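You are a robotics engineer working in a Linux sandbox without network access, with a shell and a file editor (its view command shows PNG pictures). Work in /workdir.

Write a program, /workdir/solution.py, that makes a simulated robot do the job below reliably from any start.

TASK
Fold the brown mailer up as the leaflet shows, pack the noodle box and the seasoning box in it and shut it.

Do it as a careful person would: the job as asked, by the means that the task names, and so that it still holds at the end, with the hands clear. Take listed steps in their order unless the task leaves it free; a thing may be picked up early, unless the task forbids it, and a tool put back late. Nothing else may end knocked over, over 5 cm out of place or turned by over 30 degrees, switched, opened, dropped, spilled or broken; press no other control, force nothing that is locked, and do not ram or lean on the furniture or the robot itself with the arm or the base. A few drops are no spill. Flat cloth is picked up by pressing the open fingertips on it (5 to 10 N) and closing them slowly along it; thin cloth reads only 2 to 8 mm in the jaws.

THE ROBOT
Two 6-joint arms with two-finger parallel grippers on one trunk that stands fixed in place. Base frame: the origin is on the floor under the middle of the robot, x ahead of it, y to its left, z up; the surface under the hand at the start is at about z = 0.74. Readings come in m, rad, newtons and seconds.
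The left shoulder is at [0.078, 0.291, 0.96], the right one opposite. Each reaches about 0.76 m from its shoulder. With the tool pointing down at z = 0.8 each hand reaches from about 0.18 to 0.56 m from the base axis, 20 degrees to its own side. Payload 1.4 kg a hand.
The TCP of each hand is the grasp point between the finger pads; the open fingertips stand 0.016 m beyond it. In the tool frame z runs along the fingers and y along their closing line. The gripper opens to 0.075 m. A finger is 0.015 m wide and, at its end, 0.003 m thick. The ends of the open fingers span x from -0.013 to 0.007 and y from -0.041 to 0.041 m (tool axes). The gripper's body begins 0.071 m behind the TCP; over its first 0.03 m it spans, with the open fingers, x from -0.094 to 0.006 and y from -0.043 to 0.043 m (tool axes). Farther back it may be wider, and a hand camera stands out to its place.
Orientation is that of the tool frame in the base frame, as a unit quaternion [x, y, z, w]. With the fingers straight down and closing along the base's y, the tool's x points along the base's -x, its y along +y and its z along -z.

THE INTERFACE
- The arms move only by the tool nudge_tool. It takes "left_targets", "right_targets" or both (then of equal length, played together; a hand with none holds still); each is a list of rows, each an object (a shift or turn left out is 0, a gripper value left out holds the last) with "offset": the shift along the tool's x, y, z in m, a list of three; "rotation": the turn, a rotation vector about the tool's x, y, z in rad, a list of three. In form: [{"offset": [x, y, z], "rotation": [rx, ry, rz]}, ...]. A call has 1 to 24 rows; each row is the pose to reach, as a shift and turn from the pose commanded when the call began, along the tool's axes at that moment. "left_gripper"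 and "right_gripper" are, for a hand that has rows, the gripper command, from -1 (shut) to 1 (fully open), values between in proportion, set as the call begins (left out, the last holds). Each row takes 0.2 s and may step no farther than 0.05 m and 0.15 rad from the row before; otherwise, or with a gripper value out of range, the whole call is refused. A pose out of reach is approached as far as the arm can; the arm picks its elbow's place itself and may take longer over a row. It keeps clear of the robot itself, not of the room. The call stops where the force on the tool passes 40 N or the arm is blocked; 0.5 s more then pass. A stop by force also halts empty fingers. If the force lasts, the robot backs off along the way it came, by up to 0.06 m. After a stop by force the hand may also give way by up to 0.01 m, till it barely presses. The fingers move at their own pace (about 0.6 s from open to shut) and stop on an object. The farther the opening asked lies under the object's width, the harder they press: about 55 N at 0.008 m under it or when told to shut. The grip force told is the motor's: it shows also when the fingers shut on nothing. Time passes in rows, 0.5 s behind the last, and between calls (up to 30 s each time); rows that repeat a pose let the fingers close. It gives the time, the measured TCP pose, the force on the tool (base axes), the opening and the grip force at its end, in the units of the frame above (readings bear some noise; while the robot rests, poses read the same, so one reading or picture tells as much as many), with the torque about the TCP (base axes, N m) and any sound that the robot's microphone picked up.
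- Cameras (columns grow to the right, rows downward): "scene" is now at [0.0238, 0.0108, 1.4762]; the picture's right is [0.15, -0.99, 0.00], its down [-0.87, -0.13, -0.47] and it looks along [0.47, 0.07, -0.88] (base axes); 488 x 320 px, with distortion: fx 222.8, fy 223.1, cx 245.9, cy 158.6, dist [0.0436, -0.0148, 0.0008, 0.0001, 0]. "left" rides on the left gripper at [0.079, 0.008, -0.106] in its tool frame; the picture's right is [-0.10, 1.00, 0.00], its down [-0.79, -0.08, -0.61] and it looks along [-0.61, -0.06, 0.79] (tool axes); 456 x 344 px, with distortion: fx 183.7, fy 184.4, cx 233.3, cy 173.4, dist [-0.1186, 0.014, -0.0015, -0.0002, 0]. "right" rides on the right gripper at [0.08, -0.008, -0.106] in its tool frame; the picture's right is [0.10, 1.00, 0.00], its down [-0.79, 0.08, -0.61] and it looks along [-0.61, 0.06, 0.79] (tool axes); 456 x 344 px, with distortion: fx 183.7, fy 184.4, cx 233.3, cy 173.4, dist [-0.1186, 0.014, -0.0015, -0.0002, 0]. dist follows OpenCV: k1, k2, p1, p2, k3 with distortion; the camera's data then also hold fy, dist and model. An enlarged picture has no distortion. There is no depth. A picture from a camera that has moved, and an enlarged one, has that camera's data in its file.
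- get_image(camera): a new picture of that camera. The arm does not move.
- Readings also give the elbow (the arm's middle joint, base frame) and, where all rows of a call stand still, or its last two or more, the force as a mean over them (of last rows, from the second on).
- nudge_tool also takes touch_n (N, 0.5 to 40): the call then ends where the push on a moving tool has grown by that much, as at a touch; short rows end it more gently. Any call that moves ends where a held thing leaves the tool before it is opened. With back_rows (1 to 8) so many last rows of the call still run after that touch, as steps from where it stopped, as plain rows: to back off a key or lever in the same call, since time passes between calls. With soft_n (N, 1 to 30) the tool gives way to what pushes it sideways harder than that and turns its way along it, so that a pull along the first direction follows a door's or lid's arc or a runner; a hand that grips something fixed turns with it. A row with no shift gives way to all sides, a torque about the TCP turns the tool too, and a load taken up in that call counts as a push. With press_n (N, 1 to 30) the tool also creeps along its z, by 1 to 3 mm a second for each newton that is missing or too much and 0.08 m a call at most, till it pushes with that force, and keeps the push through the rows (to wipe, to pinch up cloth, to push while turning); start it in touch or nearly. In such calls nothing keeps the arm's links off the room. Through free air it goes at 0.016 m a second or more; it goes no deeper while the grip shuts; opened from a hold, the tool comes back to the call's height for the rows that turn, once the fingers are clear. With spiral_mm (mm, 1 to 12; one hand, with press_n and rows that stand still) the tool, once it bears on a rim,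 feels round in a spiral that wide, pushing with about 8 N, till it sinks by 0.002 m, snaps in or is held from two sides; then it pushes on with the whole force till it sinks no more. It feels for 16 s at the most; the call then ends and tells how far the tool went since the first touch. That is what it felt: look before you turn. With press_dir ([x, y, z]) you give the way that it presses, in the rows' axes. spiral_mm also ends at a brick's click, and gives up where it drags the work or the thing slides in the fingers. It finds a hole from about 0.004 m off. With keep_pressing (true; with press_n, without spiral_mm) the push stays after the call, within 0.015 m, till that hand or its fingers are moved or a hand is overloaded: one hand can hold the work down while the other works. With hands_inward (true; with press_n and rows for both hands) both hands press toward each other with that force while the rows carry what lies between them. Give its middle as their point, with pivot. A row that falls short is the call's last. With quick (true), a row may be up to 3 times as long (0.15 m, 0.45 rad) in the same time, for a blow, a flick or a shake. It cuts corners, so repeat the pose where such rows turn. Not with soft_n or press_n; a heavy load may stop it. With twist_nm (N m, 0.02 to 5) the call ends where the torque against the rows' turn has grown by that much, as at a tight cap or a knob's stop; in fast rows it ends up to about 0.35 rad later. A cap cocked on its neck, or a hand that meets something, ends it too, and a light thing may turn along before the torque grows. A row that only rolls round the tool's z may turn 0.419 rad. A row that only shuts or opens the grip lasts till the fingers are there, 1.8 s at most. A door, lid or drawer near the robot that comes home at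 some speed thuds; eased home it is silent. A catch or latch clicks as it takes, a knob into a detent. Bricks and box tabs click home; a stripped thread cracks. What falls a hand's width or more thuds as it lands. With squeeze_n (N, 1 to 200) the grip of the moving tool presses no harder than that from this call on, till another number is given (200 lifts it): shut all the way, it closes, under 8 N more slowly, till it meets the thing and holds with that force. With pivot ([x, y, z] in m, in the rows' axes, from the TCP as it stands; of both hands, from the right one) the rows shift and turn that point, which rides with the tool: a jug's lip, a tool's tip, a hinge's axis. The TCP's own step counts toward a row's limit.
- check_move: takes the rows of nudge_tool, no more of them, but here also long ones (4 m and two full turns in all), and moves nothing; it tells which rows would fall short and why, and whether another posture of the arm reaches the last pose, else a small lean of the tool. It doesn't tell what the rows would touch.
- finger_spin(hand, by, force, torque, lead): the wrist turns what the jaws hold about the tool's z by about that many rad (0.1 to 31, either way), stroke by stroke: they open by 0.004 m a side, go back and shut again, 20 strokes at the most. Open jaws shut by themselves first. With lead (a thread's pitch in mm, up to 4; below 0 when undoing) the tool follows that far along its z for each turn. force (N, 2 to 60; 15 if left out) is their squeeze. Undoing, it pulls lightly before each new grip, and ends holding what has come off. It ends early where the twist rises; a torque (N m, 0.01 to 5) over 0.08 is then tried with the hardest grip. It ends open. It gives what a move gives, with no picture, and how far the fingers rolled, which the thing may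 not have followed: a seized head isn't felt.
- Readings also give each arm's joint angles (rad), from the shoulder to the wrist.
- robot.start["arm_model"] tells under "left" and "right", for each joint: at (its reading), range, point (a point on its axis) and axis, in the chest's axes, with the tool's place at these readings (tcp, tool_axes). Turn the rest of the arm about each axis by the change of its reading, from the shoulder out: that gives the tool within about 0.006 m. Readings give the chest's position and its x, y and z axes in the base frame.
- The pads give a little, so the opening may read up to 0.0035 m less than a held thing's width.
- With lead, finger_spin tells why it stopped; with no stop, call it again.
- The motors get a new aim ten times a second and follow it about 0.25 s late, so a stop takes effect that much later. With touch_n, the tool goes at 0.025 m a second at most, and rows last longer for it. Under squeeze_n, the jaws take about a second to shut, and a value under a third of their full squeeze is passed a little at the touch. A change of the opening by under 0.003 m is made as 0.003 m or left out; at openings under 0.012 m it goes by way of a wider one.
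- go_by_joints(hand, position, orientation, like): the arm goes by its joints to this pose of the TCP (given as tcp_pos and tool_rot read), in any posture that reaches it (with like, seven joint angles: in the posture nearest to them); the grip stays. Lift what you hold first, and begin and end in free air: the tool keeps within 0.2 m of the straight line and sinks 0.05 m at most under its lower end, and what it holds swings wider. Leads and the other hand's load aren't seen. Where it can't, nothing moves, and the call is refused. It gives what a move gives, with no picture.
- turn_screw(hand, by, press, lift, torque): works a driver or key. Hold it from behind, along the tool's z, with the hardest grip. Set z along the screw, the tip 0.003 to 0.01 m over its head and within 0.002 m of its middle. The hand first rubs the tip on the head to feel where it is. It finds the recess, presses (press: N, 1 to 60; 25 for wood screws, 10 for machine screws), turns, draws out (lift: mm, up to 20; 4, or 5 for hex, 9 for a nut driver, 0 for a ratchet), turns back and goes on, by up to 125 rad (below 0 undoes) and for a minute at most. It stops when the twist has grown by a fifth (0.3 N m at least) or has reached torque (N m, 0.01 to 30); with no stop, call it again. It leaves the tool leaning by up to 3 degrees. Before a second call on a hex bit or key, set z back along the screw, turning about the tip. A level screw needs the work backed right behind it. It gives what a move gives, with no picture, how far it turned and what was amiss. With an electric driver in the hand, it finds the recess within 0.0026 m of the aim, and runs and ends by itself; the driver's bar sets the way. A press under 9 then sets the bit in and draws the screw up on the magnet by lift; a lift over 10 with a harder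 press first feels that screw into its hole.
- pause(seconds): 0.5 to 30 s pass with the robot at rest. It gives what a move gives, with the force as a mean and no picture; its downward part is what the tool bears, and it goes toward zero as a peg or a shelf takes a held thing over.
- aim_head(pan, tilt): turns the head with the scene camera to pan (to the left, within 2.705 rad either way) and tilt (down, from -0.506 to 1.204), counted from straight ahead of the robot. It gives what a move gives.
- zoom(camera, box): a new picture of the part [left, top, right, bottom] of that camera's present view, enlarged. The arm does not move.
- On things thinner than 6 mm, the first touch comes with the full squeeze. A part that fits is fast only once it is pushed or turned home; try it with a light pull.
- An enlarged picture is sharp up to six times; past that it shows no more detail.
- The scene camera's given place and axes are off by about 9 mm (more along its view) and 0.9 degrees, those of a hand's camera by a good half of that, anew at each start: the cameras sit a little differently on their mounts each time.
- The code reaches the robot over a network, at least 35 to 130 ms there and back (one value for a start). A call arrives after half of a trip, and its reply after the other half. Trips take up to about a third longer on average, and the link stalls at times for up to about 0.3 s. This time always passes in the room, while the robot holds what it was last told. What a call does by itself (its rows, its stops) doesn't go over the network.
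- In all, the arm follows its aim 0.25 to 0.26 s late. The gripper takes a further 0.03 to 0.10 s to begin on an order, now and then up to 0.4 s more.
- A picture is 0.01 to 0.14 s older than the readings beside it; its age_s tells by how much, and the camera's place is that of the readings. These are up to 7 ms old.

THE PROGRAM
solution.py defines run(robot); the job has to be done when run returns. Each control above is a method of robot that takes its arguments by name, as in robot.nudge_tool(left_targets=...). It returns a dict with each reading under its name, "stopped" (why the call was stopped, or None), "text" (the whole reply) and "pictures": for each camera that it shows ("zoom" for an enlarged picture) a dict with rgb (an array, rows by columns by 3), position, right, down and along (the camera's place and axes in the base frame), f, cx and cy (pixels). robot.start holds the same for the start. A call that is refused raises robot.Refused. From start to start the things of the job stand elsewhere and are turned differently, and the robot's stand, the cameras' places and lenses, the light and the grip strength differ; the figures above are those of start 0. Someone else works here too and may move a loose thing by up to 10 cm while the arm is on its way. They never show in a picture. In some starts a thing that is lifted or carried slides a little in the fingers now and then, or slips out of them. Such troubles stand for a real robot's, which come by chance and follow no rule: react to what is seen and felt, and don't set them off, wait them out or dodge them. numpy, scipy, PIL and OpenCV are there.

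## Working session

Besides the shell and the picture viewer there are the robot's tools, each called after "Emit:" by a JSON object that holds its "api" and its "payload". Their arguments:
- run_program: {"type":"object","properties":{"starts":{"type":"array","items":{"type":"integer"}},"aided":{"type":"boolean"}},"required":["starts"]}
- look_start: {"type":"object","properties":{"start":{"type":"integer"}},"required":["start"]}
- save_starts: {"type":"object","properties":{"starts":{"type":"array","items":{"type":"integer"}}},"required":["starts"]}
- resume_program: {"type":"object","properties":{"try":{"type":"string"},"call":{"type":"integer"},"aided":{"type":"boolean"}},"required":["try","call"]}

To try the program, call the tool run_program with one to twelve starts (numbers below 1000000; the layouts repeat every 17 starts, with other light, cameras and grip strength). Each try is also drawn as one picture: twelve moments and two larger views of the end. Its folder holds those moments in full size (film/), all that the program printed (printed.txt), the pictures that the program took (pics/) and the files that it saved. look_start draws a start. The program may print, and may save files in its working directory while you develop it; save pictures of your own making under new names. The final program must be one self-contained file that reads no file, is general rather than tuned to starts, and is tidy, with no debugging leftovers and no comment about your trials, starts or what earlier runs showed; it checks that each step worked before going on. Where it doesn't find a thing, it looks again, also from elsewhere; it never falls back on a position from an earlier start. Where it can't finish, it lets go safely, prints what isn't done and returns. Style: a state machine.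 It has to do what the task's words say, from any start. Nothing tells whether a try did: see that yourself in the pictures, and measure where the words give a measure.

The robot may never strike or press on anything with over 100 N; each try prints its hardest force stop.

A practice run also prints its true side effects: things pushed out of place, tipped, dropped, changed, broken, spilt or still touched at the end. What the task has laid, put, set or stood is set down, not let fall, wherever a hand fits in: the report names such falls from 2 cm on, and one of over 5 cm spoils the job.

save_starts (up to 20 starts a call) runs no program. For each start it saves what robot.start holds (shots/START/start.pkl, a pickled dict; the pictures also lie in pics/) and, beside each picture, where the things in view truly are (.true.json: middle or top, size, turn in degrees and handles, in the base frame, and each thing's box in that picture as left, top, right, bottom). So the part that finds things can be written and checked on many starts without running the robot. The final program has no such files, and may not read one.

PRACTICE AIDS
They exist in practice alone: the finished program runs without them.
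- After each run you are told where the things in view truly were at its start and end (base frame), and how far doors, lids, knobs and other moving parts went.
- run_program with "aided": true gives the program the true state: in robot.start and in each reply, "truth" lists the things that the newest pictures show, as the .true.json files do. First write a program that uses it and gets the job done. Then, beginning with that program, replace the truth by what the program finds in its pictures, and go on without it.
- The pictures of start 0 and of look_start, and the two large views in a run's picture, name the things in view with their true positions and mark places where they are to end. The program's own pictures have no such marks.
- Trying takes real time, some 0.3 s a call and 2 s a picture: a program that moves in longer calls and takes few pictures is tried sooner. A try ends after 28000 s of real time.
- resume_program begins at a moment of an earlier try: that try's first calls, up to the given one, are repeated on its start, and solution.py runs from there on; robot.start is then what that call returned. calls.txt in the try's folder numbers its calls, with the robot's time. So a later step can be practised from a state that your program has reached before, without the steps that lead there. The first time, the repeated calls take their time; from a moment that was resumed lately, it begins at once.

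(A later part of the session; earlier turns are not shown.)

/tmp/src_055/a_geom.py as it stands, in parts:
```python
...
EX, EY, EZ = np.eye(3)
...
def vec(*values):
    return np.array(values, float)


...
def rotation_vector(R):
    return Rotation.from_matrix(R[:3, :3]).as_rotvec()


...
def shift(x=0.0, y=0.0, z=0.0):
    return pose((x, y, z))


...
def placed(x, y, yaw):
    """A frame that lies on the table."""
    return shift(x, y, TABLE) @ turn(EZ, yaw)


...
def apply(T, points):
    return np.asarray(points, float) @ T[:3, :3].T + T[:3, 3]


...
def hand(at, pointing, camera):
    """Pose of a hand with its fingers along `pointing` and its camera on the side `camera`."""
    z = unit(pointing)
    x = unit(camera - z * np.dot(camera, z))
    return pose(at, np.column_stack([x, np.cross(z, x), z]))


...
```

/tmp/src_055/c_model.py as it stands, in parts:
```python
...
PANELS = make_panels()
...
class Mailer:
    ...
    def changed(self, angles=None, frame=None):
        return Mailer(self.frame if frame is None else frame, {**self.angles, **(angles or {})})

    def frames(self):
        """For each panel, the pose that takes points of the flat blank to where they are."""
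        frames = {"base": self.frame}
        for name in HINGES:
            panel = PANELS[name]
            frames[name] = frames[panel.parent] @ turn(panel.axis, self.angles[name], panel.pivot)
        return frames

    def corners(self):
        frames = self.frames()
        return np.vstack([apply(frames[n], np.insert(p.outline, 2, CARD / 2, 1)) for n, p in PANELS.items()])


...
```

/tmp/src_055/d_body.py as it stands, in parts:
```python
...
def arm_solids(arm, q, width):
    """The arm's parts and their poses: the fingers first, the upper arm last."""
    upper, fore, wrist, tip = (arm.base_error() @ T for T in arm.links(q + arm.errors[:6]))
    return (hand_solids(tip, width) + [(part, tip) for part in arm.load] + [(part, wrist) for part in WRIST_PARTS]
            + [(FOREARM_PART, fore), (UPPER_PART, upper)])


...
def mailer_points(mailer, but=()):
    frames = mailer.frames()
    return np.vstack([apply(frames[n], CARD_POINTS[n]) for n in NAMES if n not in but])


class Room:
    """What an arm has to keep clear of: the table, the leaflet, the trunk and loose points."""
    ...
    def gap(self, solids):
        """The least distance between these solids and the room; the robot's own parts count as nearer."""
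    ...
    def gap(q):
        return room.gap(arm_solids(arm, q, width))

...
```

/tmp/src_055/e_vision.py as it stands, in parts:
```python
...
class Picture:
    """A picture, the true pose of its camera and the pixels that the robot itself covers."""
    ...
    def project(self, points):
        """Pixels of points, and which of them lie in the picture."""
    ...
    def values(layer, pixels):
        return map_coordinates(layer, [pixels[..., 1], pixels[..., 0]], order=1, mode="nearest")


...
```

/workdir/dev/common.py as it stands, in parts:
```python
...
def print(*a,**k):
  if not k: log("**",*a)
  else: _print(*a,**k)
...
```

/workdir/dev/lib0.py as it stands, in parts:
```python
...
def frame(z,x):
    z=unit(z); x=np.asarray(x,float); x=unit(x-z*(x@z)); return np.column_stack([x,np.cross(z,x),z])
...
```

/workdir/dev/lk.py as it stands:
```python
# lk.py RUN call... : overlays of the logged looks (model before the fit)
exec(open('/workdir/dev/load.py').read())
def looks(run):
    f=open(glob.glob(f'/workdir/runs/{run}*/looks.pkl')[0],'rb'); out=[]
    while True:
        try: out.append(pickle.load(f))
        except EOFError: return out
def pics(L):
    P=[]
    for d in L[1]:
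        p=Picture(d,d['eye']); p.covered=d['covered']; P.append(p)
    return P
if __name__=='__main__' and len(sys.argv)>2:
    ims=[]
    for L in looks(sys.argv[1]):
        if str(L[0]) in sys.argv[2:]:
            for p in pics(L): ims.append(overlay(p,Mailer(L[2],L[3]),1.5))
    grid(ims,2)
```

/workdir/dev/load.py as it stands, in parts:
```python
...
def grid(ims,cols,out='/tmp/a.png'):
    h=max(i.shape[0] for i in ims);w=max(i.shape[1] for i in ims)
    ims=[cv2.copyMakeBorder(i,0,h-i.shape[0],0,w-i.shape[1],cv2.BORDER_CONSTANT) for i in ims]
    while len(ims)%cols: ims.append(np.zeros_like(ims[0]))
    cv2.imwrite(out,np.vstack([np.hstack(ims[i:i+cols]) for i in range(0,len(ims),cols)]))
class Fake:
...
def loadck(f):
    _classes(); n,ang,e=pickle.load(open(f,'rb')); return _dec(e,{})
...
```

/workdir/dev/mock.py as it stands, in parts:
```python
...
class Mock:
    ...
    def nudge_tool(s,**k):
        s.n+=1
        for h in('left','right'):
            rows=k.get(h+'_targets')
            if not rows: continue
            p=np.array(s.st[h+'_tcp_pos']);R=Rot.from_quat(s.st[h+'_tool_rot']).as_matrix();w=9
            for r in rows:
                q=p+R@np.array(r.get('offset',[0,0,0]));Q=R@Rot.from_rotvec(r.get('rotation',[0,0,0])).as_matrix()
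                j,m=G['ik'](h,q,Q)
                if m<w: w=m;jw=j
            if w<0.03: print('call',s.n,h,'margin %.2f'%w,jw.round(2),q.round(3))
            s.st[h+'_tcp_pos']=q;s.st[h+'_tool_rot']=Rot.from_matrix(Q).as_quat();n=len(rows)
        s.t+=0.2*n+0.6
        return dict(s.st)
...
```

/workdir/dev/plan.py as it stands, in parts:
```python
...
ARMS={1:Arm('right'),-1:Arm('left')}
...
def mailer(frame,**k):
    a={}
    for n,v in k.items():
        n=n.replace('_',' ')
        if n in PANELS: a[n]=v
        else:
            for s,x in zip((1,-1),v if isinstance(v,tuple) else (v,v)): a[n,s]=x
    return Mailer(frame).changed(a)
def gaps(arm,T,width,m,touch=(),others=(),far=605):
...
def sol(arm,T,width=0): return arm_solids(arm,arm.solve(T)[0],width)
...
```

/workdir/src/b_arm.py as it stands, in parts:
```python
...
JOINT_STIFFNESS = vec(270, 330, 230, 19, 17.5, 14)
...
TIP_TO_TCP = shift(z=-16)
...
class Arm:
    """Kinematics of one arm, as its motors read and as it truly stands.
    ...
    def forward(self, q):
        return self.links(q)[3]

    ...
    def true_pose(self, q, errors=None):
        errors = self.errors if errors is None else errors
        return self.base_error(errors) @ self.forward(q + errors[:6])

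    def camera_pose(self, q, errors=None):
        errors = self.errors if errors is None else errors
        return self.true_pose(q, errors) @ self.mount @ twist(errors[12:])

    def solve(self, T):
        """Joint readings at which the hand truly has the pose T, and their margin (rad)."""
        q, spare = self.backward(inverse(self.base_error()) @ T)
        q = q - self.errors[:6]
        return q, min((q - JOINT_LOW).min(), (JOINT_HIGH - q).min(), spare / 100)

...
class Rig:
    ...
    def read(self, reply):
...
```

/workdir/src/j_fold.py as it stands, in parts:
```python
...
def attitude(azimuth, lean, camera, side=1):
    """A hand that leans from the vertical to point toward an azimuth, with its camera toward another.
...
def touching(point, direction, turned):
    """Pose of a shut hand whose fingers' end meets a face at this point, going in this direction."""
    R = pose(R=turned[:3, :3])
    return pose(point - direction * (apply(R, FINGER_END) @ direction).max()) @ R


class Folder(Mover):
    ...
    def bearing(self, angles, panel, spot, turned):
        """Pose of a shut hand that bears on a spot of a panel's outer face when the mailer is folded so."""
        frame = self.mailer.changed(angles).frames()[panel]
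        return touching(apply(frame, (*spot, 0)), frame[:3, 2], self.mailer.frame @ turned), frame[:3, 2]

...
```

```bash
cd /workdir; cat > /tmp/r.py <<'E'
exec(open('/workdir/dev/load.py').read())
def recs(run):
    f=open(f'/workdir/runs/{run}/rec.pkl','rb'); out=[]
    while True:
        try: out.append(pickle.load(f))
        except EOFError: return out
def jac(a,q):
    T=a.forward(q)@TIP_TO_TCP; J=[]
    for d in 1e-4*np.eye(6):
        U=a.forward(q+d)@TIP_TO_TCP; J.append(np.r_[(U[:3,3]-T[:3,3])/1000,rotation_vector(U[:3,:3]@T[:3,:3].T)]/1e-4)
    return np.array(J)
np.set_printoptions(precision=1,suppress=True)
for run in ('057_start5','057_start11'):
    R=recs(run); last=None
    for r in R:
        a=Arm(r[0]); tau=-jac(a,r[3])@np.r_[r[4],r[5]]; est=r[3]+tau/JOINT_STIFFNESS
        d=a.forward(est)[:3,3]-a.forward(r[2])[:3,3]
        key=r[1].split()[0]
        if key!=last: print(run[9:],r[0][0],r[1][:14].ljust(14),d,np.degrees(est-r[2]))
        last=key
E
python3 /tmp/r.py | cut -c1-200 | awk 'NR%2==1'
```

```text
5 r hold           [-1.1  5.5  1.5] [ 0.   0.3  0.2 -1.9 -1.6  0.2]
5 l peeled         [-6.6  3.7 -3. ] [ 0.2  0.3  0.3  0.9  1.1 -0.7]
5 l hold           [-2.  -4.9  2.8] [ 0.   0.2  0.1 -0.7 -2.   0.4]
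5 r peeled         [18.9  3.   1.8] [-0.2  0.  -0.5 -3.4  1.4 -0.5]
5 r hold           [-4.1  1.3  0.7] [-0.   0.3  0.1  0.  -1.4 -0.4]
5 l under          [-0.3 -1.2  0.5] [ 0.   0.1  0.1  0.1 -0.4 -0.1]
5 l bend back 150  [-3.7  0.5  0.1] [ 0.  -0.1  0.2  0.5 -0.4 -0.1]
5 r let go         [-4.7  2.9  2.6] [ 0.1  0.6 -0.1  0.2 -1.9  1.3]
5 r beside 12.0    [ 5.2 -4.4 -5.1] [-0.2  0.1 -0.3 -0.6  1.8 -0.9]
5 r bend front 156 [-3.5  0.1 -0.5] [ 0.1  0.1  0.1  0.3 -0.5 -0.4]
5 l let go         [ 2.9 -0.7 -1.8] [ 0.   0.5 -0.2 -0.6  0.6 -0.7]
5 l turned         [ 0.9  0.5 -1.8] [-0.1  0.4 -0.1 -0.1  0.2  0.3]
5 r bend ('back ea [0.2 2.9 2.1] [-0.3  0.1  0.2 -1.1 -1.4 -0.4]
5 r bend ('front e [-9.1  1.   2.5] [-0.   0.3  0.1  1.7 -2.  -1.2]
5 r upright        [-16.9   3.1  -4.6] [ 0.2  0.3  0.3  3.3 -1.6  0.6]
5 l bend ('back ea [ 3.1 -3.7  5.3] [ 0.  -0.1  0.1 -1.6 -0.4 -0. ]
5 l bend ('front e [-8.7 -0.3  0.9] [ 0.1  0.2  0.2  1.6 -1.2 -1. ]
5 l pinch 2.6      [ 9.  -0.9  4.3] [-0.3 -0.5  0.1 -1.5  0.7 -1.1]
5 l tilted         [-8.   0.8 -2.2] [ 0.2 -0.   0.2  1.4 -0.6  0.1]
5 r under          [-9.6  4.9  6.4] [ 0.2  0.3 -0.2  3.4 -0.9  0.3]
5 r bend ('outer', [-11.8   2.5   3.8] [ 0.1  0.5 -0.1  2.8 -2.4 -0.5]
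5 r top 35         [-0.4 -0.4 -1.7] [-0.   0.2 -0.3  0.6 -0.1 -0.7]
5 r rock 0         [-5.2 -5.4 -3.4] [-0.1 -0.1  0.1  1.7 -0.   0.1]
5 r seat 10 [ 0.9  [-2.4  2.7 -0.6] [ 0.1 -0.2  0.1  0.  -1.   0. ]
5 r pinch 2.6      [7.9 1.8 2.7] [-0.3  0.1 -0.2 -1.4  0.2 -1. ]
5 l beside 12.0    [ 0.8  4.3 -1.5] [-0.2 -0.7  0.3 -0.7  1.4  0.1]
5 l raised         [-5.6  1.6  0. ] [ 0.1 -0.4  0.1  2.   0.7 -0.9]
5 l held           [-5.   0.7 -1. ] [ 0.1 -0.2  0.5  0.8  0.2 -0.2]
5 l close 41       [ 1.4 -1.7  3.1] [ 0.1 -0.   0.4 -1.8 -0.1  0.4]
5 l rolled         [ 7.  18.  -5.9] [ 0.3  0.6  0.6 -4.8  0.6  0.4]
5 l let go         [ 4.3 -6.   0.5] [-0.  -0.1  0.5 -2.4 -0.4 -0.9]
5 l pinch 2.6      [-10.6   2.1  -3.6] [-0.   0.3  0.6  1.  -1.5  0.1]
5 r wing 113 w41   [-0.   0.9  1.2] [-0.   0.   0.1 -0.5 -0.5 -0.5]
5 r pinch 2.5      [-8.7 -5.2 -6.9] [ 0.2  0.4  0.   2.4  0.4 -0.2]
5 l wing 113 w41   [ 0.3 -2.1  1.2] [-0.1  0.6 -0.4 -0.5 -1.4 -0.3]
5 l block          [10.5 -5.5  0.7] [-0.   0.3 -0.6 -2.7 -1.1  0.2]
5 r tuck (14, 110) [-8.8 -6.2 -1.6] [ 0.3 -0.3  0.3  2.1  0.5  0.8]
5 r pressed        [ 0.1 -6.1 -3.3] [0.1 0.1 0.5 0.3 1.4 0. ]
11 l hold           [-14.3   1.1  -5.3] [ 0.3  0.5  1.1 -0.1 -2.4  0.2]
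11 r peeled         [-1.6 -6.6 -2.5] [-0.1  0.2  0.1  0.2  1.5 -1.4]
11 r hold           [-5.6  5.3  2.5] [ 0.2  0.   0.7 -0.7 -2.2  0.8]
11 l peeled         [ 22.4 -13.7   7.6] [-0.  -0.7  0.  -5.6 -0.5  0.5]
11 r hold           [-2.5  3.8  0.4] [ 0.1  0.1  0.6 -1.2 -1.6  0.3]
11 l peeled         [ 2.6  5.9 -2. ] [ 0.1 -0.3  0.6 -0.4  2.2 -0.6]
11 l hold           [-7.2 -2.8  1.4] [ 0.3  0.2  0.3  0.2 -1.6 -0.1]
11 r under          [-10.7   3.8   5.3] [ 0.   0.4  0.2  3.2 -0.1 -0.3]
11 r bend back 150  [7.4 3.7 3.6] [-0.1 -0.4  0.2 -2.1 -0.5 -0.2]
11 l let go         [ 1.4 -2.9  2. ] [ 0.1  0.4  0.  -1.6 -1.1  2. ]
11 l beside 13.0    [ 5.9  3.6 -5.2] [-0.1 -0.1  0.  -1.5  1.7 -1.1]
11 r hold           [-4.7 -5.8 -3.7] [-0.1  0.3  0.6  0.4  0.1  0.2]
11 l under          [ 2.1  1.8 -3.8] [ 0.1 -0.5  0.4 -0.6  1.9 -0.8]
11 l held           [-3.1  0.6 -2.5] [ 0.1  0.2 -0.   0.8  0.1 -0.7]
11 r pinch 2.7      [13.3 18.7  4. ] [-0.2  0.1 -0.6 -4.1 -0.9  1.1]
11 l pinch 2.7      [ 8.4 -2.3  0.1] [ 0.5  0.3 -0.8 -0.6  1.9 -0.9]
11 r held           [ 0.9  3.  -0.6] [-0.2  0.6 -0.2 -1.  -1.2  0.5]
11 r held           [-7.6  0.2 -1.1] [-0.1  1.  -0.1  1.2 -1.6 -0.9]
11 r pinch 2.7      [-0.6  0.3 -2.1] [-0.2  0.6  0.1 -0.6 -0.6 -0.2]
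11 l held           [-1.2 -2.8 -1.1] [ 0.6  0.3 -0.2  0.   0.6 -0.2]
11 l held           [-8.4  0.  -1.4] [ 0.4 -0.   0.4  1.2 -0.1 -0.3]
11 l pinch 2.7      [ 6.1 -0.1 -1.6] [ 0.3  0.3 -0.6  0.   1.9 -0.7]
11 r held           [-2.1 -0.3 -3.3] [-0.2  0.5  0.2 -0.3 -0.6  0.3]
11 l tilted         [-9.6  1.  -7.1] [ 0.8  0.5 -0.2  2.1  0.4  0.2]
11 r under          [-11.7   6.1   4.9] [ 0.1  1.   0.4  2.9 -1.7  0.1]
11 r bend ('outer', [-1.  -0.4 -2.9] [-0.1  0.8 -0.2  0.1 -0.3 -0.7]
11 r top 35         [-4.9  0.7 -4.8] [ 0.   1.   0.2 -0.3 -0.6  0.3]
11 r rock 0         [1.8 4.3 1.9] [ 0.1 -0.1 -0.2 -0.5 -0.4  0.4]
11 r seat 10 [-3.2  [ 7.9 12.1  2. ] [ 0.1  0.  -0.2 -2.9 -0.9 -0.6]
11 r pinch 2.7      [3.1 4.6 3.1] [ 0.2 -0.1  0.1 -1.5 -0.5 -0.4]
11 l beside 12.0    [ 4.5  7.4 -5.1] [-0.3 -0.7  0.2 -1.9  1.7 -0.9]
11 l raised         [-6.   2.6 -1.3] [-0.1 -0.6  0.7  1.3  0.9 -0.9]
11 l held           [-6.8  1.8 -1.1] [-0.1 -0.   0.4  1.7 -0.1 -0.5]
11 l close 41       [-2.3 -0.8 -1.2] [ 0.1  0.2  0.1  0.1 -0.2  0. ]
11 l rolled         [ 5.9 15.5 -2.8] [ 0.5  0.7 -0.2 -3.5  1.   0.2]
11 l let go         [ 3.7 -5.9  1.5] [-0.  -0.5  0.7 -2.5 -0.5 -0.9]
11 l pinch 2.7      [ 5.4 -0.1  0.7] [-0.1  0.   0.  -0.9  0.7 -0.8]
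11 r wing 113 w41   [-0.6 -0.4  0.5] [-0.1 -0.  -0.   0.3 -0.4 -0.6]
11 r pinch 2.7      [-2.8 -2.  -2.5] [ 0.   0.1  0.3  0.4  0.1 -0.4]
11 l wing 113 w41   [-0.8 -4.7  6. ] [ 0.2 -0.   0.4 -2.4 -1.8  0.9]
11 r pinch 2.7      [-1.1 -2.  -2.6] [-0.2  0.2  0.6 -0.7  0.   0.4]
```

```bash
cd /workdir; cut -c1-170 runs/057_start1/log.txt | head -70; python3 - <<'E'
import pickle
s=pickle.load(open('/workdir/shots/1/start.pkl','rb')); print(s.keys())
E
```

```text
== checkpoint find_things call 0 t 0 M[476, -102, 741] y-154.0 t0 
== checkpoint calibrate_cameras call 11 t 9 M[476, -102, 741] y-154.0 t0 
   look#12 0.75 n220 off[12. -3.] 1.1 
calibrated 9 table 295.0 -735.0 635.0 800.0
== checkpoint make_room call 35 t 53 M[476, -102, 741] y-154.0 t0 
   look#36 0.95 n278 off[ 9. -0.] 0.7 
box by hand [-3.2 -0.5] -1.1207971074339156
== checkpoint slide_blank call 50 t 72 M[476, -102, 741] y-154.0 t0 
   look#51 0.95 n277 off[ 9. -0.] 0.7 
   look#53 0.95 n155 off[ 9. -0.] 0.7 
   look#58 0.96 n221 off[ 9. -1.] 0.9 
   look#60 0.94 n157 off[ 9. -1.] 1.0 
   look#62 0.94 n137 off[ 9. -1.] 1.0 
   look#68 0.96 n182 off[10. -2.] 0.8 
   look#70 0.95 n117 off[ 9. -1.] 0.7 
   look#72 0.95 n93 off[ 9. -1.] 0.7 
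   look#78 0.94 n175 off[10. -2.] 0.9 
   look#80 0.95 n121 off[10. -1.] 0.8 
   look#82 0.94 n96 off[10. -1.] 0.8 
   look#88 0.96 n180 off[ 9. -2.] 0.0 
   look#90 0.98 n126 off[ 9. -1.] -0.1 
   look#92 0.95 n102 off[ 9. -1.] -0.0 
   look#98 0.94 n187 off[ 9. -1.] 0.2 
   look#100 0.93 n121 off[ 9. -1.] 0.1 
   look#102 0.92 n98 off[ 9. -1.] 0.2 
   look#108 0.95 n176 off[ 9. -1.] 0.3 
   look#110 0.96 n120 off[ 9. -1.] 0.2 
   look#112 0.95 n95 off[ 9. -1.] 0.2 
   look#118 0.95 n179 off[ 9. -2.] 0.9 
   look#120 0.94 n124 off[ 9. -1.] 0.7 
   look#122 0.93 n94 off[ 9. -2.] 0.8 
   look#128 0.96 n195 off[10. -2.] 0.7 
   look#130 0.95 n146 off[ 9. -1.] 0.6 
   look#132 0.94 n116 off[10. -1.] 0.6 
   look#138 0.94 n187 off[ 9. -2.] 0.2 
** Trouble in 'slide the blank': the blank does not come to the work place
   look#139 0.95 n189 off[ 9. -2.] 0.1 
   look#140 0.95 n188 off[ 9. -2.] 0.1 
== checkpoint slide_blank1 call 140 t 264 M[281, -45, 742] y-136.0 t0 
   look#141 0.95 n189 off[ 9. -2.] 0.1 
   look#143 0.96 n108 off[ 9. -2.] 0.2 
   look#148 0.94 n211 off[ 9. -1.] 0.6 
   look#150 0.96 n154 off[ 9. -1.] 0.6 
   look#152 0.93 n125 off[ 9. -1.] 0.6 
   look#158 0.95 n176 off[ 9. -2.] 0.5 
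   look#160 0.95 n126 off[ 9. -2.] 0.3 
   look#162 0.93 n94 off[ 9. -2.] 0.4 
   look#168 0.95 n202 off[ 9. -2.] 0.9 
   look#170 0.96 n144 off[ 9. -1.] 0.8 
   look#172 0.95 n116 off[ 9. -1.] 0.8 
   look#178 0.95 n184 off[ 9. -2.] 0.4 
   look#180 0.94 n126 off[ 9. -2.] 0.3 
   look#182 0.92 n97 off[ 9. -2.] 0.3 
   look#188 0.95 n195 off[ 9. -2.] 0.9 
   look#190 0.95 n148 off[ 9. -1.] 0.9 
   look#192 0.94 n118 off[ 9. -2.] 0.9 
   look#198 0.95 n191 off[ 9. -2.] 0.3 
   look#200 0.95 n140 off[ 9. -2.] 0.3 
   look#202 0.93 n112 off[ 9. -2.] 0.3 
   look#208 0.95 n194 off[ 9. -2.] 0.4 
   look#210 0.94 n139 off[ 9. -2.] 0.4 
   look#212 0.94 n113 off[ 9. -2.] 0.4 
   look#218 0.95 n189 off[ 9. -2.] 0.8 
   look#220 0.96 n103 off[ 9. -2.] 0.7 
   look#225 0.95 n210 off[ 9. -1.] 0.0 
** Trouble in 'slide the blank': the blank does not come to the work place
   look#226 0.95 n210 off[ 9. -1.] 0.0 
   look#227 0.95 n208 off[ 9. -1.] 0.0 
** Not done: slide the blank, calibrate the arms, lift the edges, fold the back wall, fold the front wall, fold the right ears, fold the left ears, fold the right side, f
== end cpu 20
dict_keys(['stopped', 'text', 'time_s', 'left_tcp_pos', 'left_tool_rot', 'left_contact_force', 'left_moment', 'left_gripper_width', 'left_gripper_force', 'left_joint angles', 'left_elbow', 'right_tcp_pos', 'right_tool_rot', 'right_contact_force', 'right_moment', 'right_gripper_width', 'right_gripper_force', 'right_joint angles', 'right_elbow', 'chest position', 'chest axes', 'head pan, tilt', 'pictures', 'arm_model'])
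```

```bash
cd /workdir; for s in 2 3 5 7 11; do echo start $s; awk '/checkpoint slide_blank/{p=1} /checkpoint lift_edges/{p=0} p' runs/057_start$s/log.txt | cut -c1-120 | grep -v held; done
```

```text
start 2
== checkpoint slide_blank call 71 t 98 M[455, 65, 741] y-50.0 t0 
   look#72 0.95 n281 off[-12.  -0.] -0.2 
   look#74 0.83 n157 off[-12.  -0.] -0.2 
   look#79 0.95 n236 off[-12.   1.] 0.3 
   look#81 0.95 n207 off[-12.   1.] 0.3 
   look#83 0.94 n153 off[-12.   1.] 0.3 
   look#89 0.97 n230 off[-11.  -0.] 0.6 
   look#91 0.96 n188 off[-11.   0.] 0.6 
   look#93 0.95 n140 off[-11.   0.] 0.6 
   look#99 0.94 n218 off[-11.   1.] 0.6 
   look#101 0.92 n165 off[-11.   1.] 0.5 
   look#103 0.90 n93 off[-11.   1.] 0.6 
   look#109 0.95 n218 off[-11.   0.] 0.7 
== checkpoint calibrate_arms call 109 t 177 M[406, -1, 742] y-4.0 t0 
   look#110 0.94 n216 off[-11.   0.] 0.6 
calibrated 18 table 275.0 -585.0 745.0 765.0
start 3
== checkpoint slide_blank call 64 t 94 M[329, -82, 741] y-34.0 t0 
   look#65 0.94 n235 off[-10.   2.] -0.1 
   look#67 0.92 n106 off[-10.   2.] -0.1 
   look#72 0.95 n254 off[-11.   2.] 0.5 
   look#74 0.94 n210 off[-11.   2.] 0.5 
   look#76 0.95 n152 off[-11.   2.] 0.4 
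   look#82 0.95 n267 off[-11.   1.] -0.0 
   look#84 0.94 n205 off[-11.   1.] -0.0 
   look#86 0.91 n137 off[-11.   1.] -0.0 
   look#92 0.95 n269 off[-10.   1.] 0.2 
   look#94 0.92 n204 off[-10.   1.] 0.2 
   look#96 0.91 n147 off[-10.   2.] 0.2 
   look#102 0.95 n271 off[-11.   2.] -0.3 
   look#104 0.92 n202 off[-11.   2.] -0.3 
   look#106 0.91 n146 off[-11.   2.] -0.3 
   look#112 0.95 n274 off[-11.   2.] -0.3 
   look#114 0.93 n204 off[-11.   2.] -0.3 
   look#116 0.94 n152 off[-11.   2.] -0.3 
   look#122 0.94 n270 off[-10.   2.] 0.2 
== checkpoint calibrate_arms call 122 t 208 M[404, -7, 742] y-4.0 t0 
   look#123 0.94 n270 off[-10.   2.] 0.2 
calibrated 19 table 205.0 -685.0 695.0 685.0
start 5
== checkpoint slide_blank call 49 t 75 M[448, 194, 741] y-31.0 t0 
   look#50 0.96 n302 off[-8. -0.] -0.5 
   look#52 0.94 n220 off[-8. -0.] -0.5 
   look#57 0.94 n257 off[-10.   0.] -0.8 
   look#59 0.94 n219 off[-10.   0.] -0.9 
   look#61 0.94 n162 off[-10.   0.] -0.9 
   look#67 0.93 n254 off[-10.   1.] -1.0 
   look#69 0.90 n188 off[-10.   1.] -1.0 
   look#71 0.91 n125 off[-10.   1.] -1.0 
   look#77 0.94 n264 off[-9.  1.] -0.3 
   look#79 0.89 n195 off[-9.  1.] -0.3 
   look#81 0.89 n139 off[-9.  1.] -0.4 
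   look#87 0.93 n263 off[-10.   1.] -0.9 
== checkpoint calibrate_arms call 87 t 154 M[403, -5, 742] y-2.0 t0 
   look#88 0.93 n263 off[-10.   1.] -1.0 
calibrated 19 table 215.0 -535.0 745.0 675.0
start 7
== checkpoint slide_blank call 60 t 92 M[431, 215, 741] y-57.0 t0 
   look#61 0.95 n266 off[-2.  1.] 0.2 
   look#63 0.92 n194 off[-2.  1.] 0.2 
   look#68 0.96 n234 off[-2.  1.] -0.4 
   look#70 0.96 n194 off[-2.  1.] -0.4 
   look#72 0.95 n161 off[-2.  1.] -0.4 
   look#78 0.95 n214 off[-1.  1.] 0.3 
   look#80 0.95 n184 off[-1.  1.] 0.4 
   look#82 0.92 n114 off[-1.  1.] 0.4 
   look#88 0.95 n206 off[-1.  0.] -0.2 
   look#90 0.95 n167 off[-1.  1.] -0.2 
   look#92 0.94 n104 off[-1.  1.] -0.2 
   look#98 0.96 n203 off[-1.  1.] 0.1 
   look#100 0.94 n152 off[-2.  1.] 0.0 
   look#102 0.93 n109 off[-1.  1.] 0.0 
   look#108 0.95 n205 off[-1.  1.] 0.1 
   look#110 0.93 n152 off[-1.  1.] 0.1 
   look#112 0.93 n113 off[-1.  1.] 0.1 
   look#118 0.94 n207 off[-1.  1.] 0.3 
== checkpoint calibrate_arms call 118 t 218 M[394, -4, 742] y-4.0 t0 
   look#119 0.95 n208 off[-2.  1.] 0.3 
calibrated 19 table 285.0 -535.0 745.0 760.0
start 11
== checkpoint slide_blank call 52 t 72 M[340, -2, 741] y-139.0 t0 
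   look#53 0.94 n237 off[-2.  0.] 0.3 
   look#55 0.94 n170 off[-2. -0.] 0.4 
   look#57 0.93 n141 off[-2.  0.] 0.4 
   look#63 0.94 n249 off[-1.  0.] 0.0 
   look#65 0.94 n190 off[-1.  0.] -0.0 
   look#67 0.94 n185 off[-1.  0.] 0.0 
   look#73 0.93 n263 off[-2.  1.] 0.7 
== checkpoint calibrate_arms call 73 t 115 M[399, 0, 742] y-180.0 t0 
   look#74 0.93 n264 off[-2.  1.] 0.7 
calibrated 19 table 220.0 -745.0 635.0 670.0
```

```bash
cd /workdir; cat > /tmp/r.py <<'E'
exec(open('/workdir/dev/lk.py').read())
for run in ('057_start1','057_start3','057_start7'):
    last=None; o=[]
    for L in looks(run+'/../'+run):
        m=L[7]
        if m is None or L[0]>230 or (run!='057_start1' and L[0]>125): continue
        k=(int(m['centre'][0]*1000),int(m['centre'][1]*1000),int(m['yaw']))
        if k!=last: o.append('%d:%s'%(L[0],k))
        last=k
    print(run,' '.join(o))
w=loadck('/workdir/runs/057_start1/ck_slide_blank.pkl')
for a in w.arms: print(a.name,np.degrees(a.errors[:6]),a.errors[6:9],sum(s.arm is a for s in w.sightings))
w2=loadck('/workdir/runs/057_start1/ck_slide_blank1.pkl'); print(w.near_edge,w.far_limit)
E
python3 /tmp/r.py; python3 dev/mont.py 2>&1 | head -3; head -20 dev/mont.py
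```

```text
057_start1 12:(476, -102, -154) 58:(368, -16, -153) 68:(316, -25, -160) 78:(305, -29, -161) 88:(307, -36, -155) 98:(315, -36, -150) 108:(294, -36, -149) 118:(293, -38, -145) 128:(294, -44, -139) 138:(281, -45, -136) 148:(337, -21, -136) 158:(291, -25, -148) 168:(315, -36, -143) 178:(295, -37, -143) 188:(298, -37, -140) 198:(285, -44, -137) 208:(293, -41, -134) 218:(280, -49, -132) 225:(330, -28, -130)
057_start3 12:(329, -82, -34) 72:(370, -4, -32) 82:(388, -14, -9) 92:(395, -11, -7) 102:(400, -9, -5) 112:(403, -8, -4) 122:(404, -7, -4)
057_start7 12:(431, 215, -57) 68:(373, 92, -63) 78:(336, 29, -51) 88:(346, 0, -24) 98:(376, -9, -9) 108:(386, -6, -6) 118:(394, -4, -4)
left [-0.12 -0.1   0.1  -3.26  1.39  7.07] [-6.71 -3.26 -5.37] 3
right [ 0.08 -0.01  0.49 -3.57 -0.05  0.41] [-0.15 -1.62  1.91] 5
295.0 800.0
Traceback (most recent call last):
  File "/workdir/dev/mont.py", line 3, in <module>
    out,cols,sc=sys.argv[1],int(sys.argv[2]),float(sys.argv[3])
import cv2,glob,numpy as np,sys,os
# usage: mont.py out cols scale files...
out,cols,sc=sys.argv[1],int(sys.argv[2]),float(sys.argv[3])
ims=[]
for f in sys.argv[4:]:
    im=cv2.imread(f); im=cv2.resize(im,None,fx=sc,fy=sc,interpolation=cv2.INTER_AREA if sc<1 else cv2.INTER_CUBIC)
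    cv2.putText(im,os.path.basename(f)[:-4],(3,14),0,0.45,(0,255,255),1); ims.append(im)
H=max(i.shape[0] for i in ims);W=max(i.shape[1] for i in ims)
ims=[cv2.copyMakeBorder(i,0,H-i.shape[0],0,W-i.shape[1],0) for i in ims]
while len(ims)%cols: ims.append(ims[0]*0)
cv2.imwrite(out,np.vstack([np.hstack(ims[i:i+cols]) for i in range(0,len(ims),cols)]))
```

```bash
cd /workdir; cat > /tmp/r.py <<'E'
exec(open('/workdir/dev/load.py').read())
def errs(f):
    n,*_,e=pickle.load(open(f,'rb')); return [a['v']['errors'] for a in e['v']['arms']]
def cmp(a,b):
    for i,name in enumerate(('left','right')):
        A=Arm(name); A.errors=a[i]; o=[]
        for at in ((330,120),(480,120),(400,250)):
            at=vec(at[0],at[1]*A.side,743); q=A.solve(hand(at,-EZ,A.base-at))[0]; o.append((A.true_pose(q,b[i])[:3,3]-at).round())
        print('  ',name,*o)
for s in (2,3,5,7,11):
    print(s); cmp(errs(f'runs/057_start{s}/ck_slide_blank.pkl'),errs(f'runs/057_start{s}/ck_lift_edges.pkl'))
print(1); cmp(errs('runs/057_start1/ck_slide_blank.pkl'),errs('runs/020_start1/ck_flat.pkl'))
E
python3 /tmp/r.py
```

```text
2
   left [-0. -0. -0.] [-1. -0. -0.] [-0. -0.  0.]
   right [ 1. -0. -1.] [ 1. -0. -1.] [ 1. -0. -1.]
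3
   left [ 0. -0. -1.] [-0. -0. -1.] [ 0. -0. -1.]
   right [ 0.  0. -0.] [ 0.  0. -0.] [ 0.  0. -0.]
5
   left [-0. -0. -1.] [-0. -1. -1.] [-0. -1. -0.]
   right [ 0. -0.  0.] [ 1. -0.  1.] [0. 0. 1.]
7
   left [ 0. -0. -0.] [0. 0. 0.] [ 0. -0.  0.]
   right [ 2. -0.  1.] [ 1. -1.  0.] [ 2. -1.  1.]
11
   left [-1. -0. -1.] [-1. -0. -1.] [-1. -1. -1.]
   right [-1. -0.  0.] [-1.  1.  1.] [0. 0. 1.]
1
   left [0. 1. 5.] [0. 1. 2.] [1. 1. 6.]
   right [ 0. -2.  0.] [ 1. -2. -0.] [ 0. -2.  1.]
```

```bash
cd /workdir; awk '/checkpoint fold_front_wall call/{p=1} /checkpoint fold_right_ears/{p=0} p' runs/057_start11/log.txt | cut -c1-210; grep -n "" runs/057_start11/calls.txt | sed -n 150,175p | cut -d: -f2 | tr '\n' ';'; for s in 2 3 5; do awk '/checkpoint fold_front_wall call/{p=1} /checkpoint fold_right_ears/{p=0} p' runs/057_start$s/log.txt | grep -E 'hold|held|short' | cut -c1-170; done
```

```text
== checkpoint fold_front_wall call 187 t 372 M[398, -1, 741] y-180.0 t0 
   look#188 0.87 n256 off[-2. -0.] 0.5 F=21/23
   look#191 0.90 n142 off[-2. -0.] 0.5 F=20/23
#192 394s hold r [28.9 27.1  3.1] P[ -1.   0. -15.] w0 M[398, -1, 741] y-180.0 t0 F=23 Lbe=-18 Rbe=-18
#194 399s beside 13.0 l [  26.1 -137.1   11.8] P[-1.  1.  1.] w0 M[398, -1, 741] y-180.0 t0 F=23 Lbe=-18 Rbe=-18
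#195 400s under l [  25.1 -105.9    9.8] P[-0.  1. -0.] w0 M[398, -2, 741] y-180.0 t0 F=23 Lbe=-18 Rbe=-18
   !! #202 stopped in row 2 (right hand): the force on the tool passed its limit at 40 N (the readings are from after the stop); the commanded pose is now the measured one
** Trouble in 'fold the front wall': a move was cut short: stopped in row 2 (right hand): the force on the tool passed its limit at 40 N (the readings are from after the stop); the commanded pose is now the mea
   look#207 0.91 n126 off[-3.  0.] 0.7 F=81/81 Lfe=0/-6
   look#211 0.86 n274 off[-2.  0.] 0.7 F=81/81 Lfe=-4/-6
== checkpoint fold_front_wall1 call 211 t 430 M[398, -6, 741] y-180.0 t0 
   look#212 0.85 n279 off[-2.  0.] 0.7 
   look#215 0.89 n145 off[-2.  0.] 0.7 
#216 443s hold r [29.3 26.9  2.6] P[ -1.   0. -14.] w0 M[398, -6, 741] y-180.0 t0 B=87 F=81 Lbe=-18 Lfe=-6 Rbe=-18 Rfe=-6
#218 448s beside 50.1 l [  24.6 -106.    47.6] P[ 0. -3.  5.] w0 M[398, -6, 741] y-180.0 t0 B=87 F=81 Lbe=-18 Lfe=-6 Rbe=-18 Rfe=-6
#219 449s under l [ 27.1 -75.3  48.2] P[-1. -1.  2.] w0 M[398, -6, 741] y-180.0 t0 B=87 F=81 Lbe=-18 Lfe=-6 Rbe=-18 Rfe=-6
#227 458s bend front 158 short 2.8 l [ 30.4 -19.4  24.2] P[ -2.  10. -12.] w0 M[398, -6, 741] y-180.0 t0 B=87 F=150 Lbe=-18 Lfe=-37 Rbe=-18 Rfe=-37
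#228 459s bend front 158 short -1.1 l [ 30.4 -17.7  20.6] P[ -2.   8. -11.] w0 M[398, -6, 741] y-180.0 t0 B=87 F=155 Lbe=-18 Lfe=-56 Rbe=-18 Rfe=-56
#229 484s held l [ 29.3 -16.3  18.3] P[-2.  4. -9.] w0 M[398, -7, 741] y-180.0 t0 B=87 F=159 Lbe=-18 Lfe=-70 Rbe=-18 Rfe=-70
#233 490s let go r [44.  16.2 49.8] P[ 4. -1. 13.] w0 M[399, -7, 741] y-180.0 t0 B=87 F=95 Lfe=-40 Rbe=-18 Rfe=-40 T=23
   look#237 0.75 n277 off[-3.  0.] 0.8 F=95/95 Rfe=-16/-40 Lfe=-16/-40
150 267.7 s nudge_tool;151 271.7 s nudge_tool;152 275.0 s nudge_tool;153 277.6 s nudge_tool;154 280.5 s nudge_tool;155 281.5 s nudge_tool;156 285.3 s nudge_tool;157 289.5 s nudge_tool;158 289.5 s zoom;159 289.7 s zoom;160 289.8 s zoom;161 294.7 s nudge_tool;162 294.7 s zoom;163 297.3 s nudge_tool;164 300.7 s nudge_tool;165 301.9 s nudge_tool;166 303.4 s nudge_tool;167 308.8 s nudge_tool;168 310.7 s nudge_tool;169 316.3 s pause;170 319.6 s nudge_tool;171 319.6 s zoom;172 321.2 s nudge_tool;173 325.4 s nudge_tool;174 326.3 s nudge_tool;175 327.3 s nudge_tool;#236 464s hold l [-27.2  27.5   3.3] P[  0.  -0. -15.] w0 M[395, 40, 741] y-7.0 t0 F=24 Lbe=-22 Rbe=-22
#247 481s bend front 156 short 3.9 r [-31.  -19.6  26.9] P[  0.   8. -14.] w0 M[395, 40, 741] y-7.0 t0 F=147 Lbe=-22 Lfe=-28 Rbe=-22 Rfe=-28
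#248 482s bend front 156 short 1.8 r [-31.3 -17.   25.8] P[  1.   9. -14.] w0 M[395, 41, 741] y-7.0 t0 F=150 Lbe=-22 Lfe=-37 Rbe=-22 Rfe=-37
#249 483s bend front 156 short -1.1 r [-30.8 -15.8  23.1] P[  1.   8. -13.] w0 M[395, 41, 741] y-7.0 t0 F=153 Lbe=-22 Lfe=-51 Rbe=-22 Rfe=-51
#250 508s held r [-29.8 -14.6  20.5] P[  2.   3. -10.] w0 M[396, 42, 741] y-7.0 t0 F=157 Lbe=-22 Lfe=-67 Rbe=-22 Rfe=-67
#226 443s hold l [-27.7  26.7   4. ] P[  1.   0. -18.] w0 M[404, -6, 741] y-4.0 t0 F=19 Lbe=-17 Rbe=-17
#237 460s bend front 156 short 2.9 r [-29.1 -20.9  25.2] P[  1.  12. -13.] w0 M[404, -6, 741] y-4.0 t0 F=148 Lbe=-17 Lfe=-28 Rbe=-17 Rfe=-28
#238 461s bend front 156 short 1.7 r [-29.2 -19.4  24.6] P[  1.  13. -15.] w0 M[404, -5, 741] y-4.0 t0 F=149 Lbe=-17 Lfe=-34 Rbe=-17 Rfe=-34
#239 486s held r [-28.6 -17.4  21.4] P[  1.   6. -11.] w0 M[405, -4, 741] y-4.0 t0 F=154 Lbe=-17 Lfe=-54 Rbe=-17 Rfe=-54
#191 393s hold l [-28.1  26.4   2.7] P[  1.   0. -17.] w0 M[403, -2, 741] y-2.0 t0 F=19 Lbe=-15 Rbe=-15
#202 410s bend front 156 short 2.8 r [-27.5 -20.7  25.2] P[  1.  12. -13.] w0 M[403, 1, 741] y-2.0 t0 B=87 F=147 Lbe=-15 Lfe=-28 Rbe=-15 Rfe=-28
#203 411s bend front 156 short 1.7 r [-27.6 -19.2  24.7] P[  0.  12. -15.] w0 M[403, 1, 741] y-2.0 t0 B=87 F=148 Lbe=-15 Lfe=-32 Rbe=-15 Rfe=-32
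#204 437s held r [-26.5 -17.   20.8] P[  0.   6. -11.] w0 M[403, 2, 741] y-2.0 t0 B=87 F=155 Lbe=-15 Lfe=-58 Rbe=-15 Rfe=-58
```

```bash
cd /workdir; for s in 2 3 5 11; do grep -E 'checkpoint fold_right_ears|checkpoint fold_left_ears|checkpoint fold_right_side' runs/057_start$s/log.txt | cut -c1-150;  awk '/checkpoint fold_front_wall call/{p=1} /checkpoint fold_right_ears/{p=0} p' runs/057_start$s/log.txt | tail -1; done; cat > /tmp/r.py <<'E'
exec(open('/workdir/dev/plan.py').read())
class W(Job):
    def __init__(s): pass
w=W(); 
def ev(hx,hy,az,lean,cam,wx,wl,far=1,show=False):
    m=mailer(placed(400,0,0),back=88,flap=23,back_ear=-20); w.mailer=m
    H,K=ARMS[-1],ARMS[1]
    T=m.frame@touching(vec(hx,hy,3),-EZ,attitude(az,lean,cam))
    out=[]
    for a in (120,150,160):
        mm=m.changed({'front':a}); U=w.bearing({'front':a},'front',(wx,-106),attitude(90,wl,180))[0]
        g=gaps(H,T,0,mm,touch=('base',),others=[sol(K,U)]); g2=gaps(K,U,0,mm,touch=('front',))
        out.append(np.r_[g,g2[[0,2,3]]])
    return np.min(out,0)
print(ev(-24,25,28,28,180,-24,60))
for p in [(-24,30,28,28,180,-24,60),(-24,30,20,28,180,-24,60),(-24,25,15,28,180,-24,60),(-24,25,28,28,180,-24,66),(-24,28,22,30,180,-24,65),(-24,28,22,40,180,-24,65),(-24,28,20,48,180,-24,65),(-35,28,20,45,180,-24,65),(-24,28,22,40,205,-24,65),(-24,28,22,40,160,-24,65)]: print(p,ev(*p).round())
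E
python3 /tmp/r.py
```

```text
== checkpoint fold_right_ears call 258 t 525 M[396, 42, 741] y-7.0 t0 
== checkpoint fold_left_ears call 315 t 648 M[395, -2, 741] y-90.0 t0 
== checkpoint fold_right_side call 359 t 746 M[393, -2, 741] y-90.0 t0 
   look#258 0.83 n260 off[-12.   0.] -0.1 F=94/94 Rfe=-17/-38 Rbe=-18/-22 Lfe=-16/-38 Lbe=-18/-22
== checkpoint fold_right_ears call 247 t 505 M[405, -4, 741] y-4.0 t0 
== checkpoint fold_left_ears call 303 t 625 M[391, -7, 741] y-90.0 t0 
== checkpoint fold_right_side call 346 t 720 M[387, -6, 741] y-90.0 t0 
   look#247 0.76 n282 off[-10.   2.] 0.4 F=93/92 Rfe=-18/-30 Lfe=-16/-30
== checkpoint fold_right_ears call 212 t 456 M[403, 2, 741] y-2.0 t0 
== checkpoint fold_left_ears call 268 t 580 M[391, -3, 741] y-90.0 t0 
== checkpoint fold_right_side call 308 t 666 M[392, -1, 741] y-90.0 t0 
   look#212 0.77 n282 off[-9.  1.] -0.3 F=94/92 Rfe=-16/-32 Lfe=-16/-32
== checkpoint fold_right_ears call 237 t 504 M[399, -7, 741] y-180.0 t0 
== checkpoint fold_left_ears call 292 t 624 M[385, 0, 741] y-89.0 t0 
== checkpoint fold_right_side call 335 t 719 M[382, 0, 741] y-89.0 t0 
   look#237 0.75 n277 off[-3.  0.] 0.8 F=95/95 Rfe=-16/-40 Lfe=-16/-40
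[53.79  7.32 24.2  24.35 11.21 31.77 16.63 20.73]
(-24, 30, 28, 28, 180, -24, 60) [55.  2. 25. 24. 14. 32. 17. 21.]
(-24, 30, 20, 28, 180, -24, 60) [62. -2. 25. 25. 20. 32. 17. 21.]
(-24, 25, 15, 28, 180, -24, 60) [63. -4. 25. 25. 20. 32. 17. 21.]
(-24, 25, 28, 28, 180, -24, 66) [54.  7. 24. 24. 17. 26. 15. 11.]
(-24, 28, 22, 30, 180, -24, 65) [60.  2. 24. 24. 21. 27. 15. 13.]
(-24, 28, 22, 40, 180, -24, 65) [50.  1. 15. 21. 13. 27. 15. 13.]
(-24, 28, 20, 48, 180, -24, 65) [42. -5. 13.  7.  9. 27. 15. 13.]
(-35, 28, 20, 45, 180, -24, 65) [45. -3. 13. 14. 12. 27. 15. 13.]
(-24, 28, 22, 40, 205, -24, 65) [ 45. -12.  18.  22.  19.  27.  15.  13.]
(-24, 28, 22, 40, 160, -24, 65) [49. -5. 14. 21. -8. 27. 15. 13.]
```

```bash
cd /workdir; cat > /tmp/r.py <<'E'
exec(open('/workdir/dev/plan.py').read())
w=loadck('/workdir/runs/057_start5/ck_shut_lid.pkl'); m=w.mailer
st=Fake(5).start
P=np.vstack([m.changed({'lid':l,'flap':f}).corners() for l,f in ((-15,20),(0,60),(30,60),(60,30),(90,90))])
ims=[]
for side,x,y,z,az,lean,cam in [(1,260,0,200,180,60,180),(1,260,0,200,180,65,270),(1,260,0,200,180,65,90),(1,240,-40,220,175,55,180),(1,240,0,170,180,70,180),(1,220,0,230,180,55,180)]:
    a=w.right if side>0 else w.left
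    T=m.frame@shift(x*side,y,z)@attitude(az,lean,cam,side); q,mg=a.solve(T)
    S=arm_solids(a,q,75); pic=Picture(st['pictures'][a.name],a.camera_pose(q),S)
    px,sh=pic.project(P); vis=sh&(pic.values(pic.covered,px)==0)
    print((x,y,z,az,lean,cam),np.degrees(q).round(),'margin %.2f'%mg,'gap %.0f'%Room([mailer_points(m)],w.far_limit).gap(S),'vis %.2f'%vis.mean())
    im=np.full((344,456,3),255,np.uint8); im[pic.covered>0]=120
    for mm,c in ((m.changed({'flap':60}),(0,0,200)),(m.changed({'lid':60,'flap':60}),(0,150,0))):
        for n,F in mm.frames().items(): cv2.polylines(im,[pic.project(apply(F,np.insert(PANELS[n].outline,2,1.5,1)))[0].round().astype(np.int32)],True,c,1)
    ims.append(im)
grid(ims,3)
E
python3 /tmp/r.py
```

```text
(260, 0, 200, 180, 60, 180) [-25.  35.  99.  81.  38.  49.] margin 0.13 gap 44 vis 0.99
(260, 0, 200, 180, 65, 270) [-20.  40.  84.  90.  32. -39.] margin -0.04 gap 40 vis 1.00
(260, 0, 200, 180, 65, 90) [-26.  25. 109.  87.  35. 133.] margin -0.26 gap 40 vis 1.00
(240, -40, 220, 175, 55, 180) [-25.  17. 114.  72.  39.  52.] margin 0.28 gap 41 vis 0.99
(240, 0, 170, 180, 70, 180) [-23.  45. 100.  79.  30.  41.] margin 0.15 gap 43 vis 1.00
(220, 0, 230, 180, 55, 180) [-18.  24. 102.  75.  39.  63.] margin 0.22 gap 41 vis 0.99
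```

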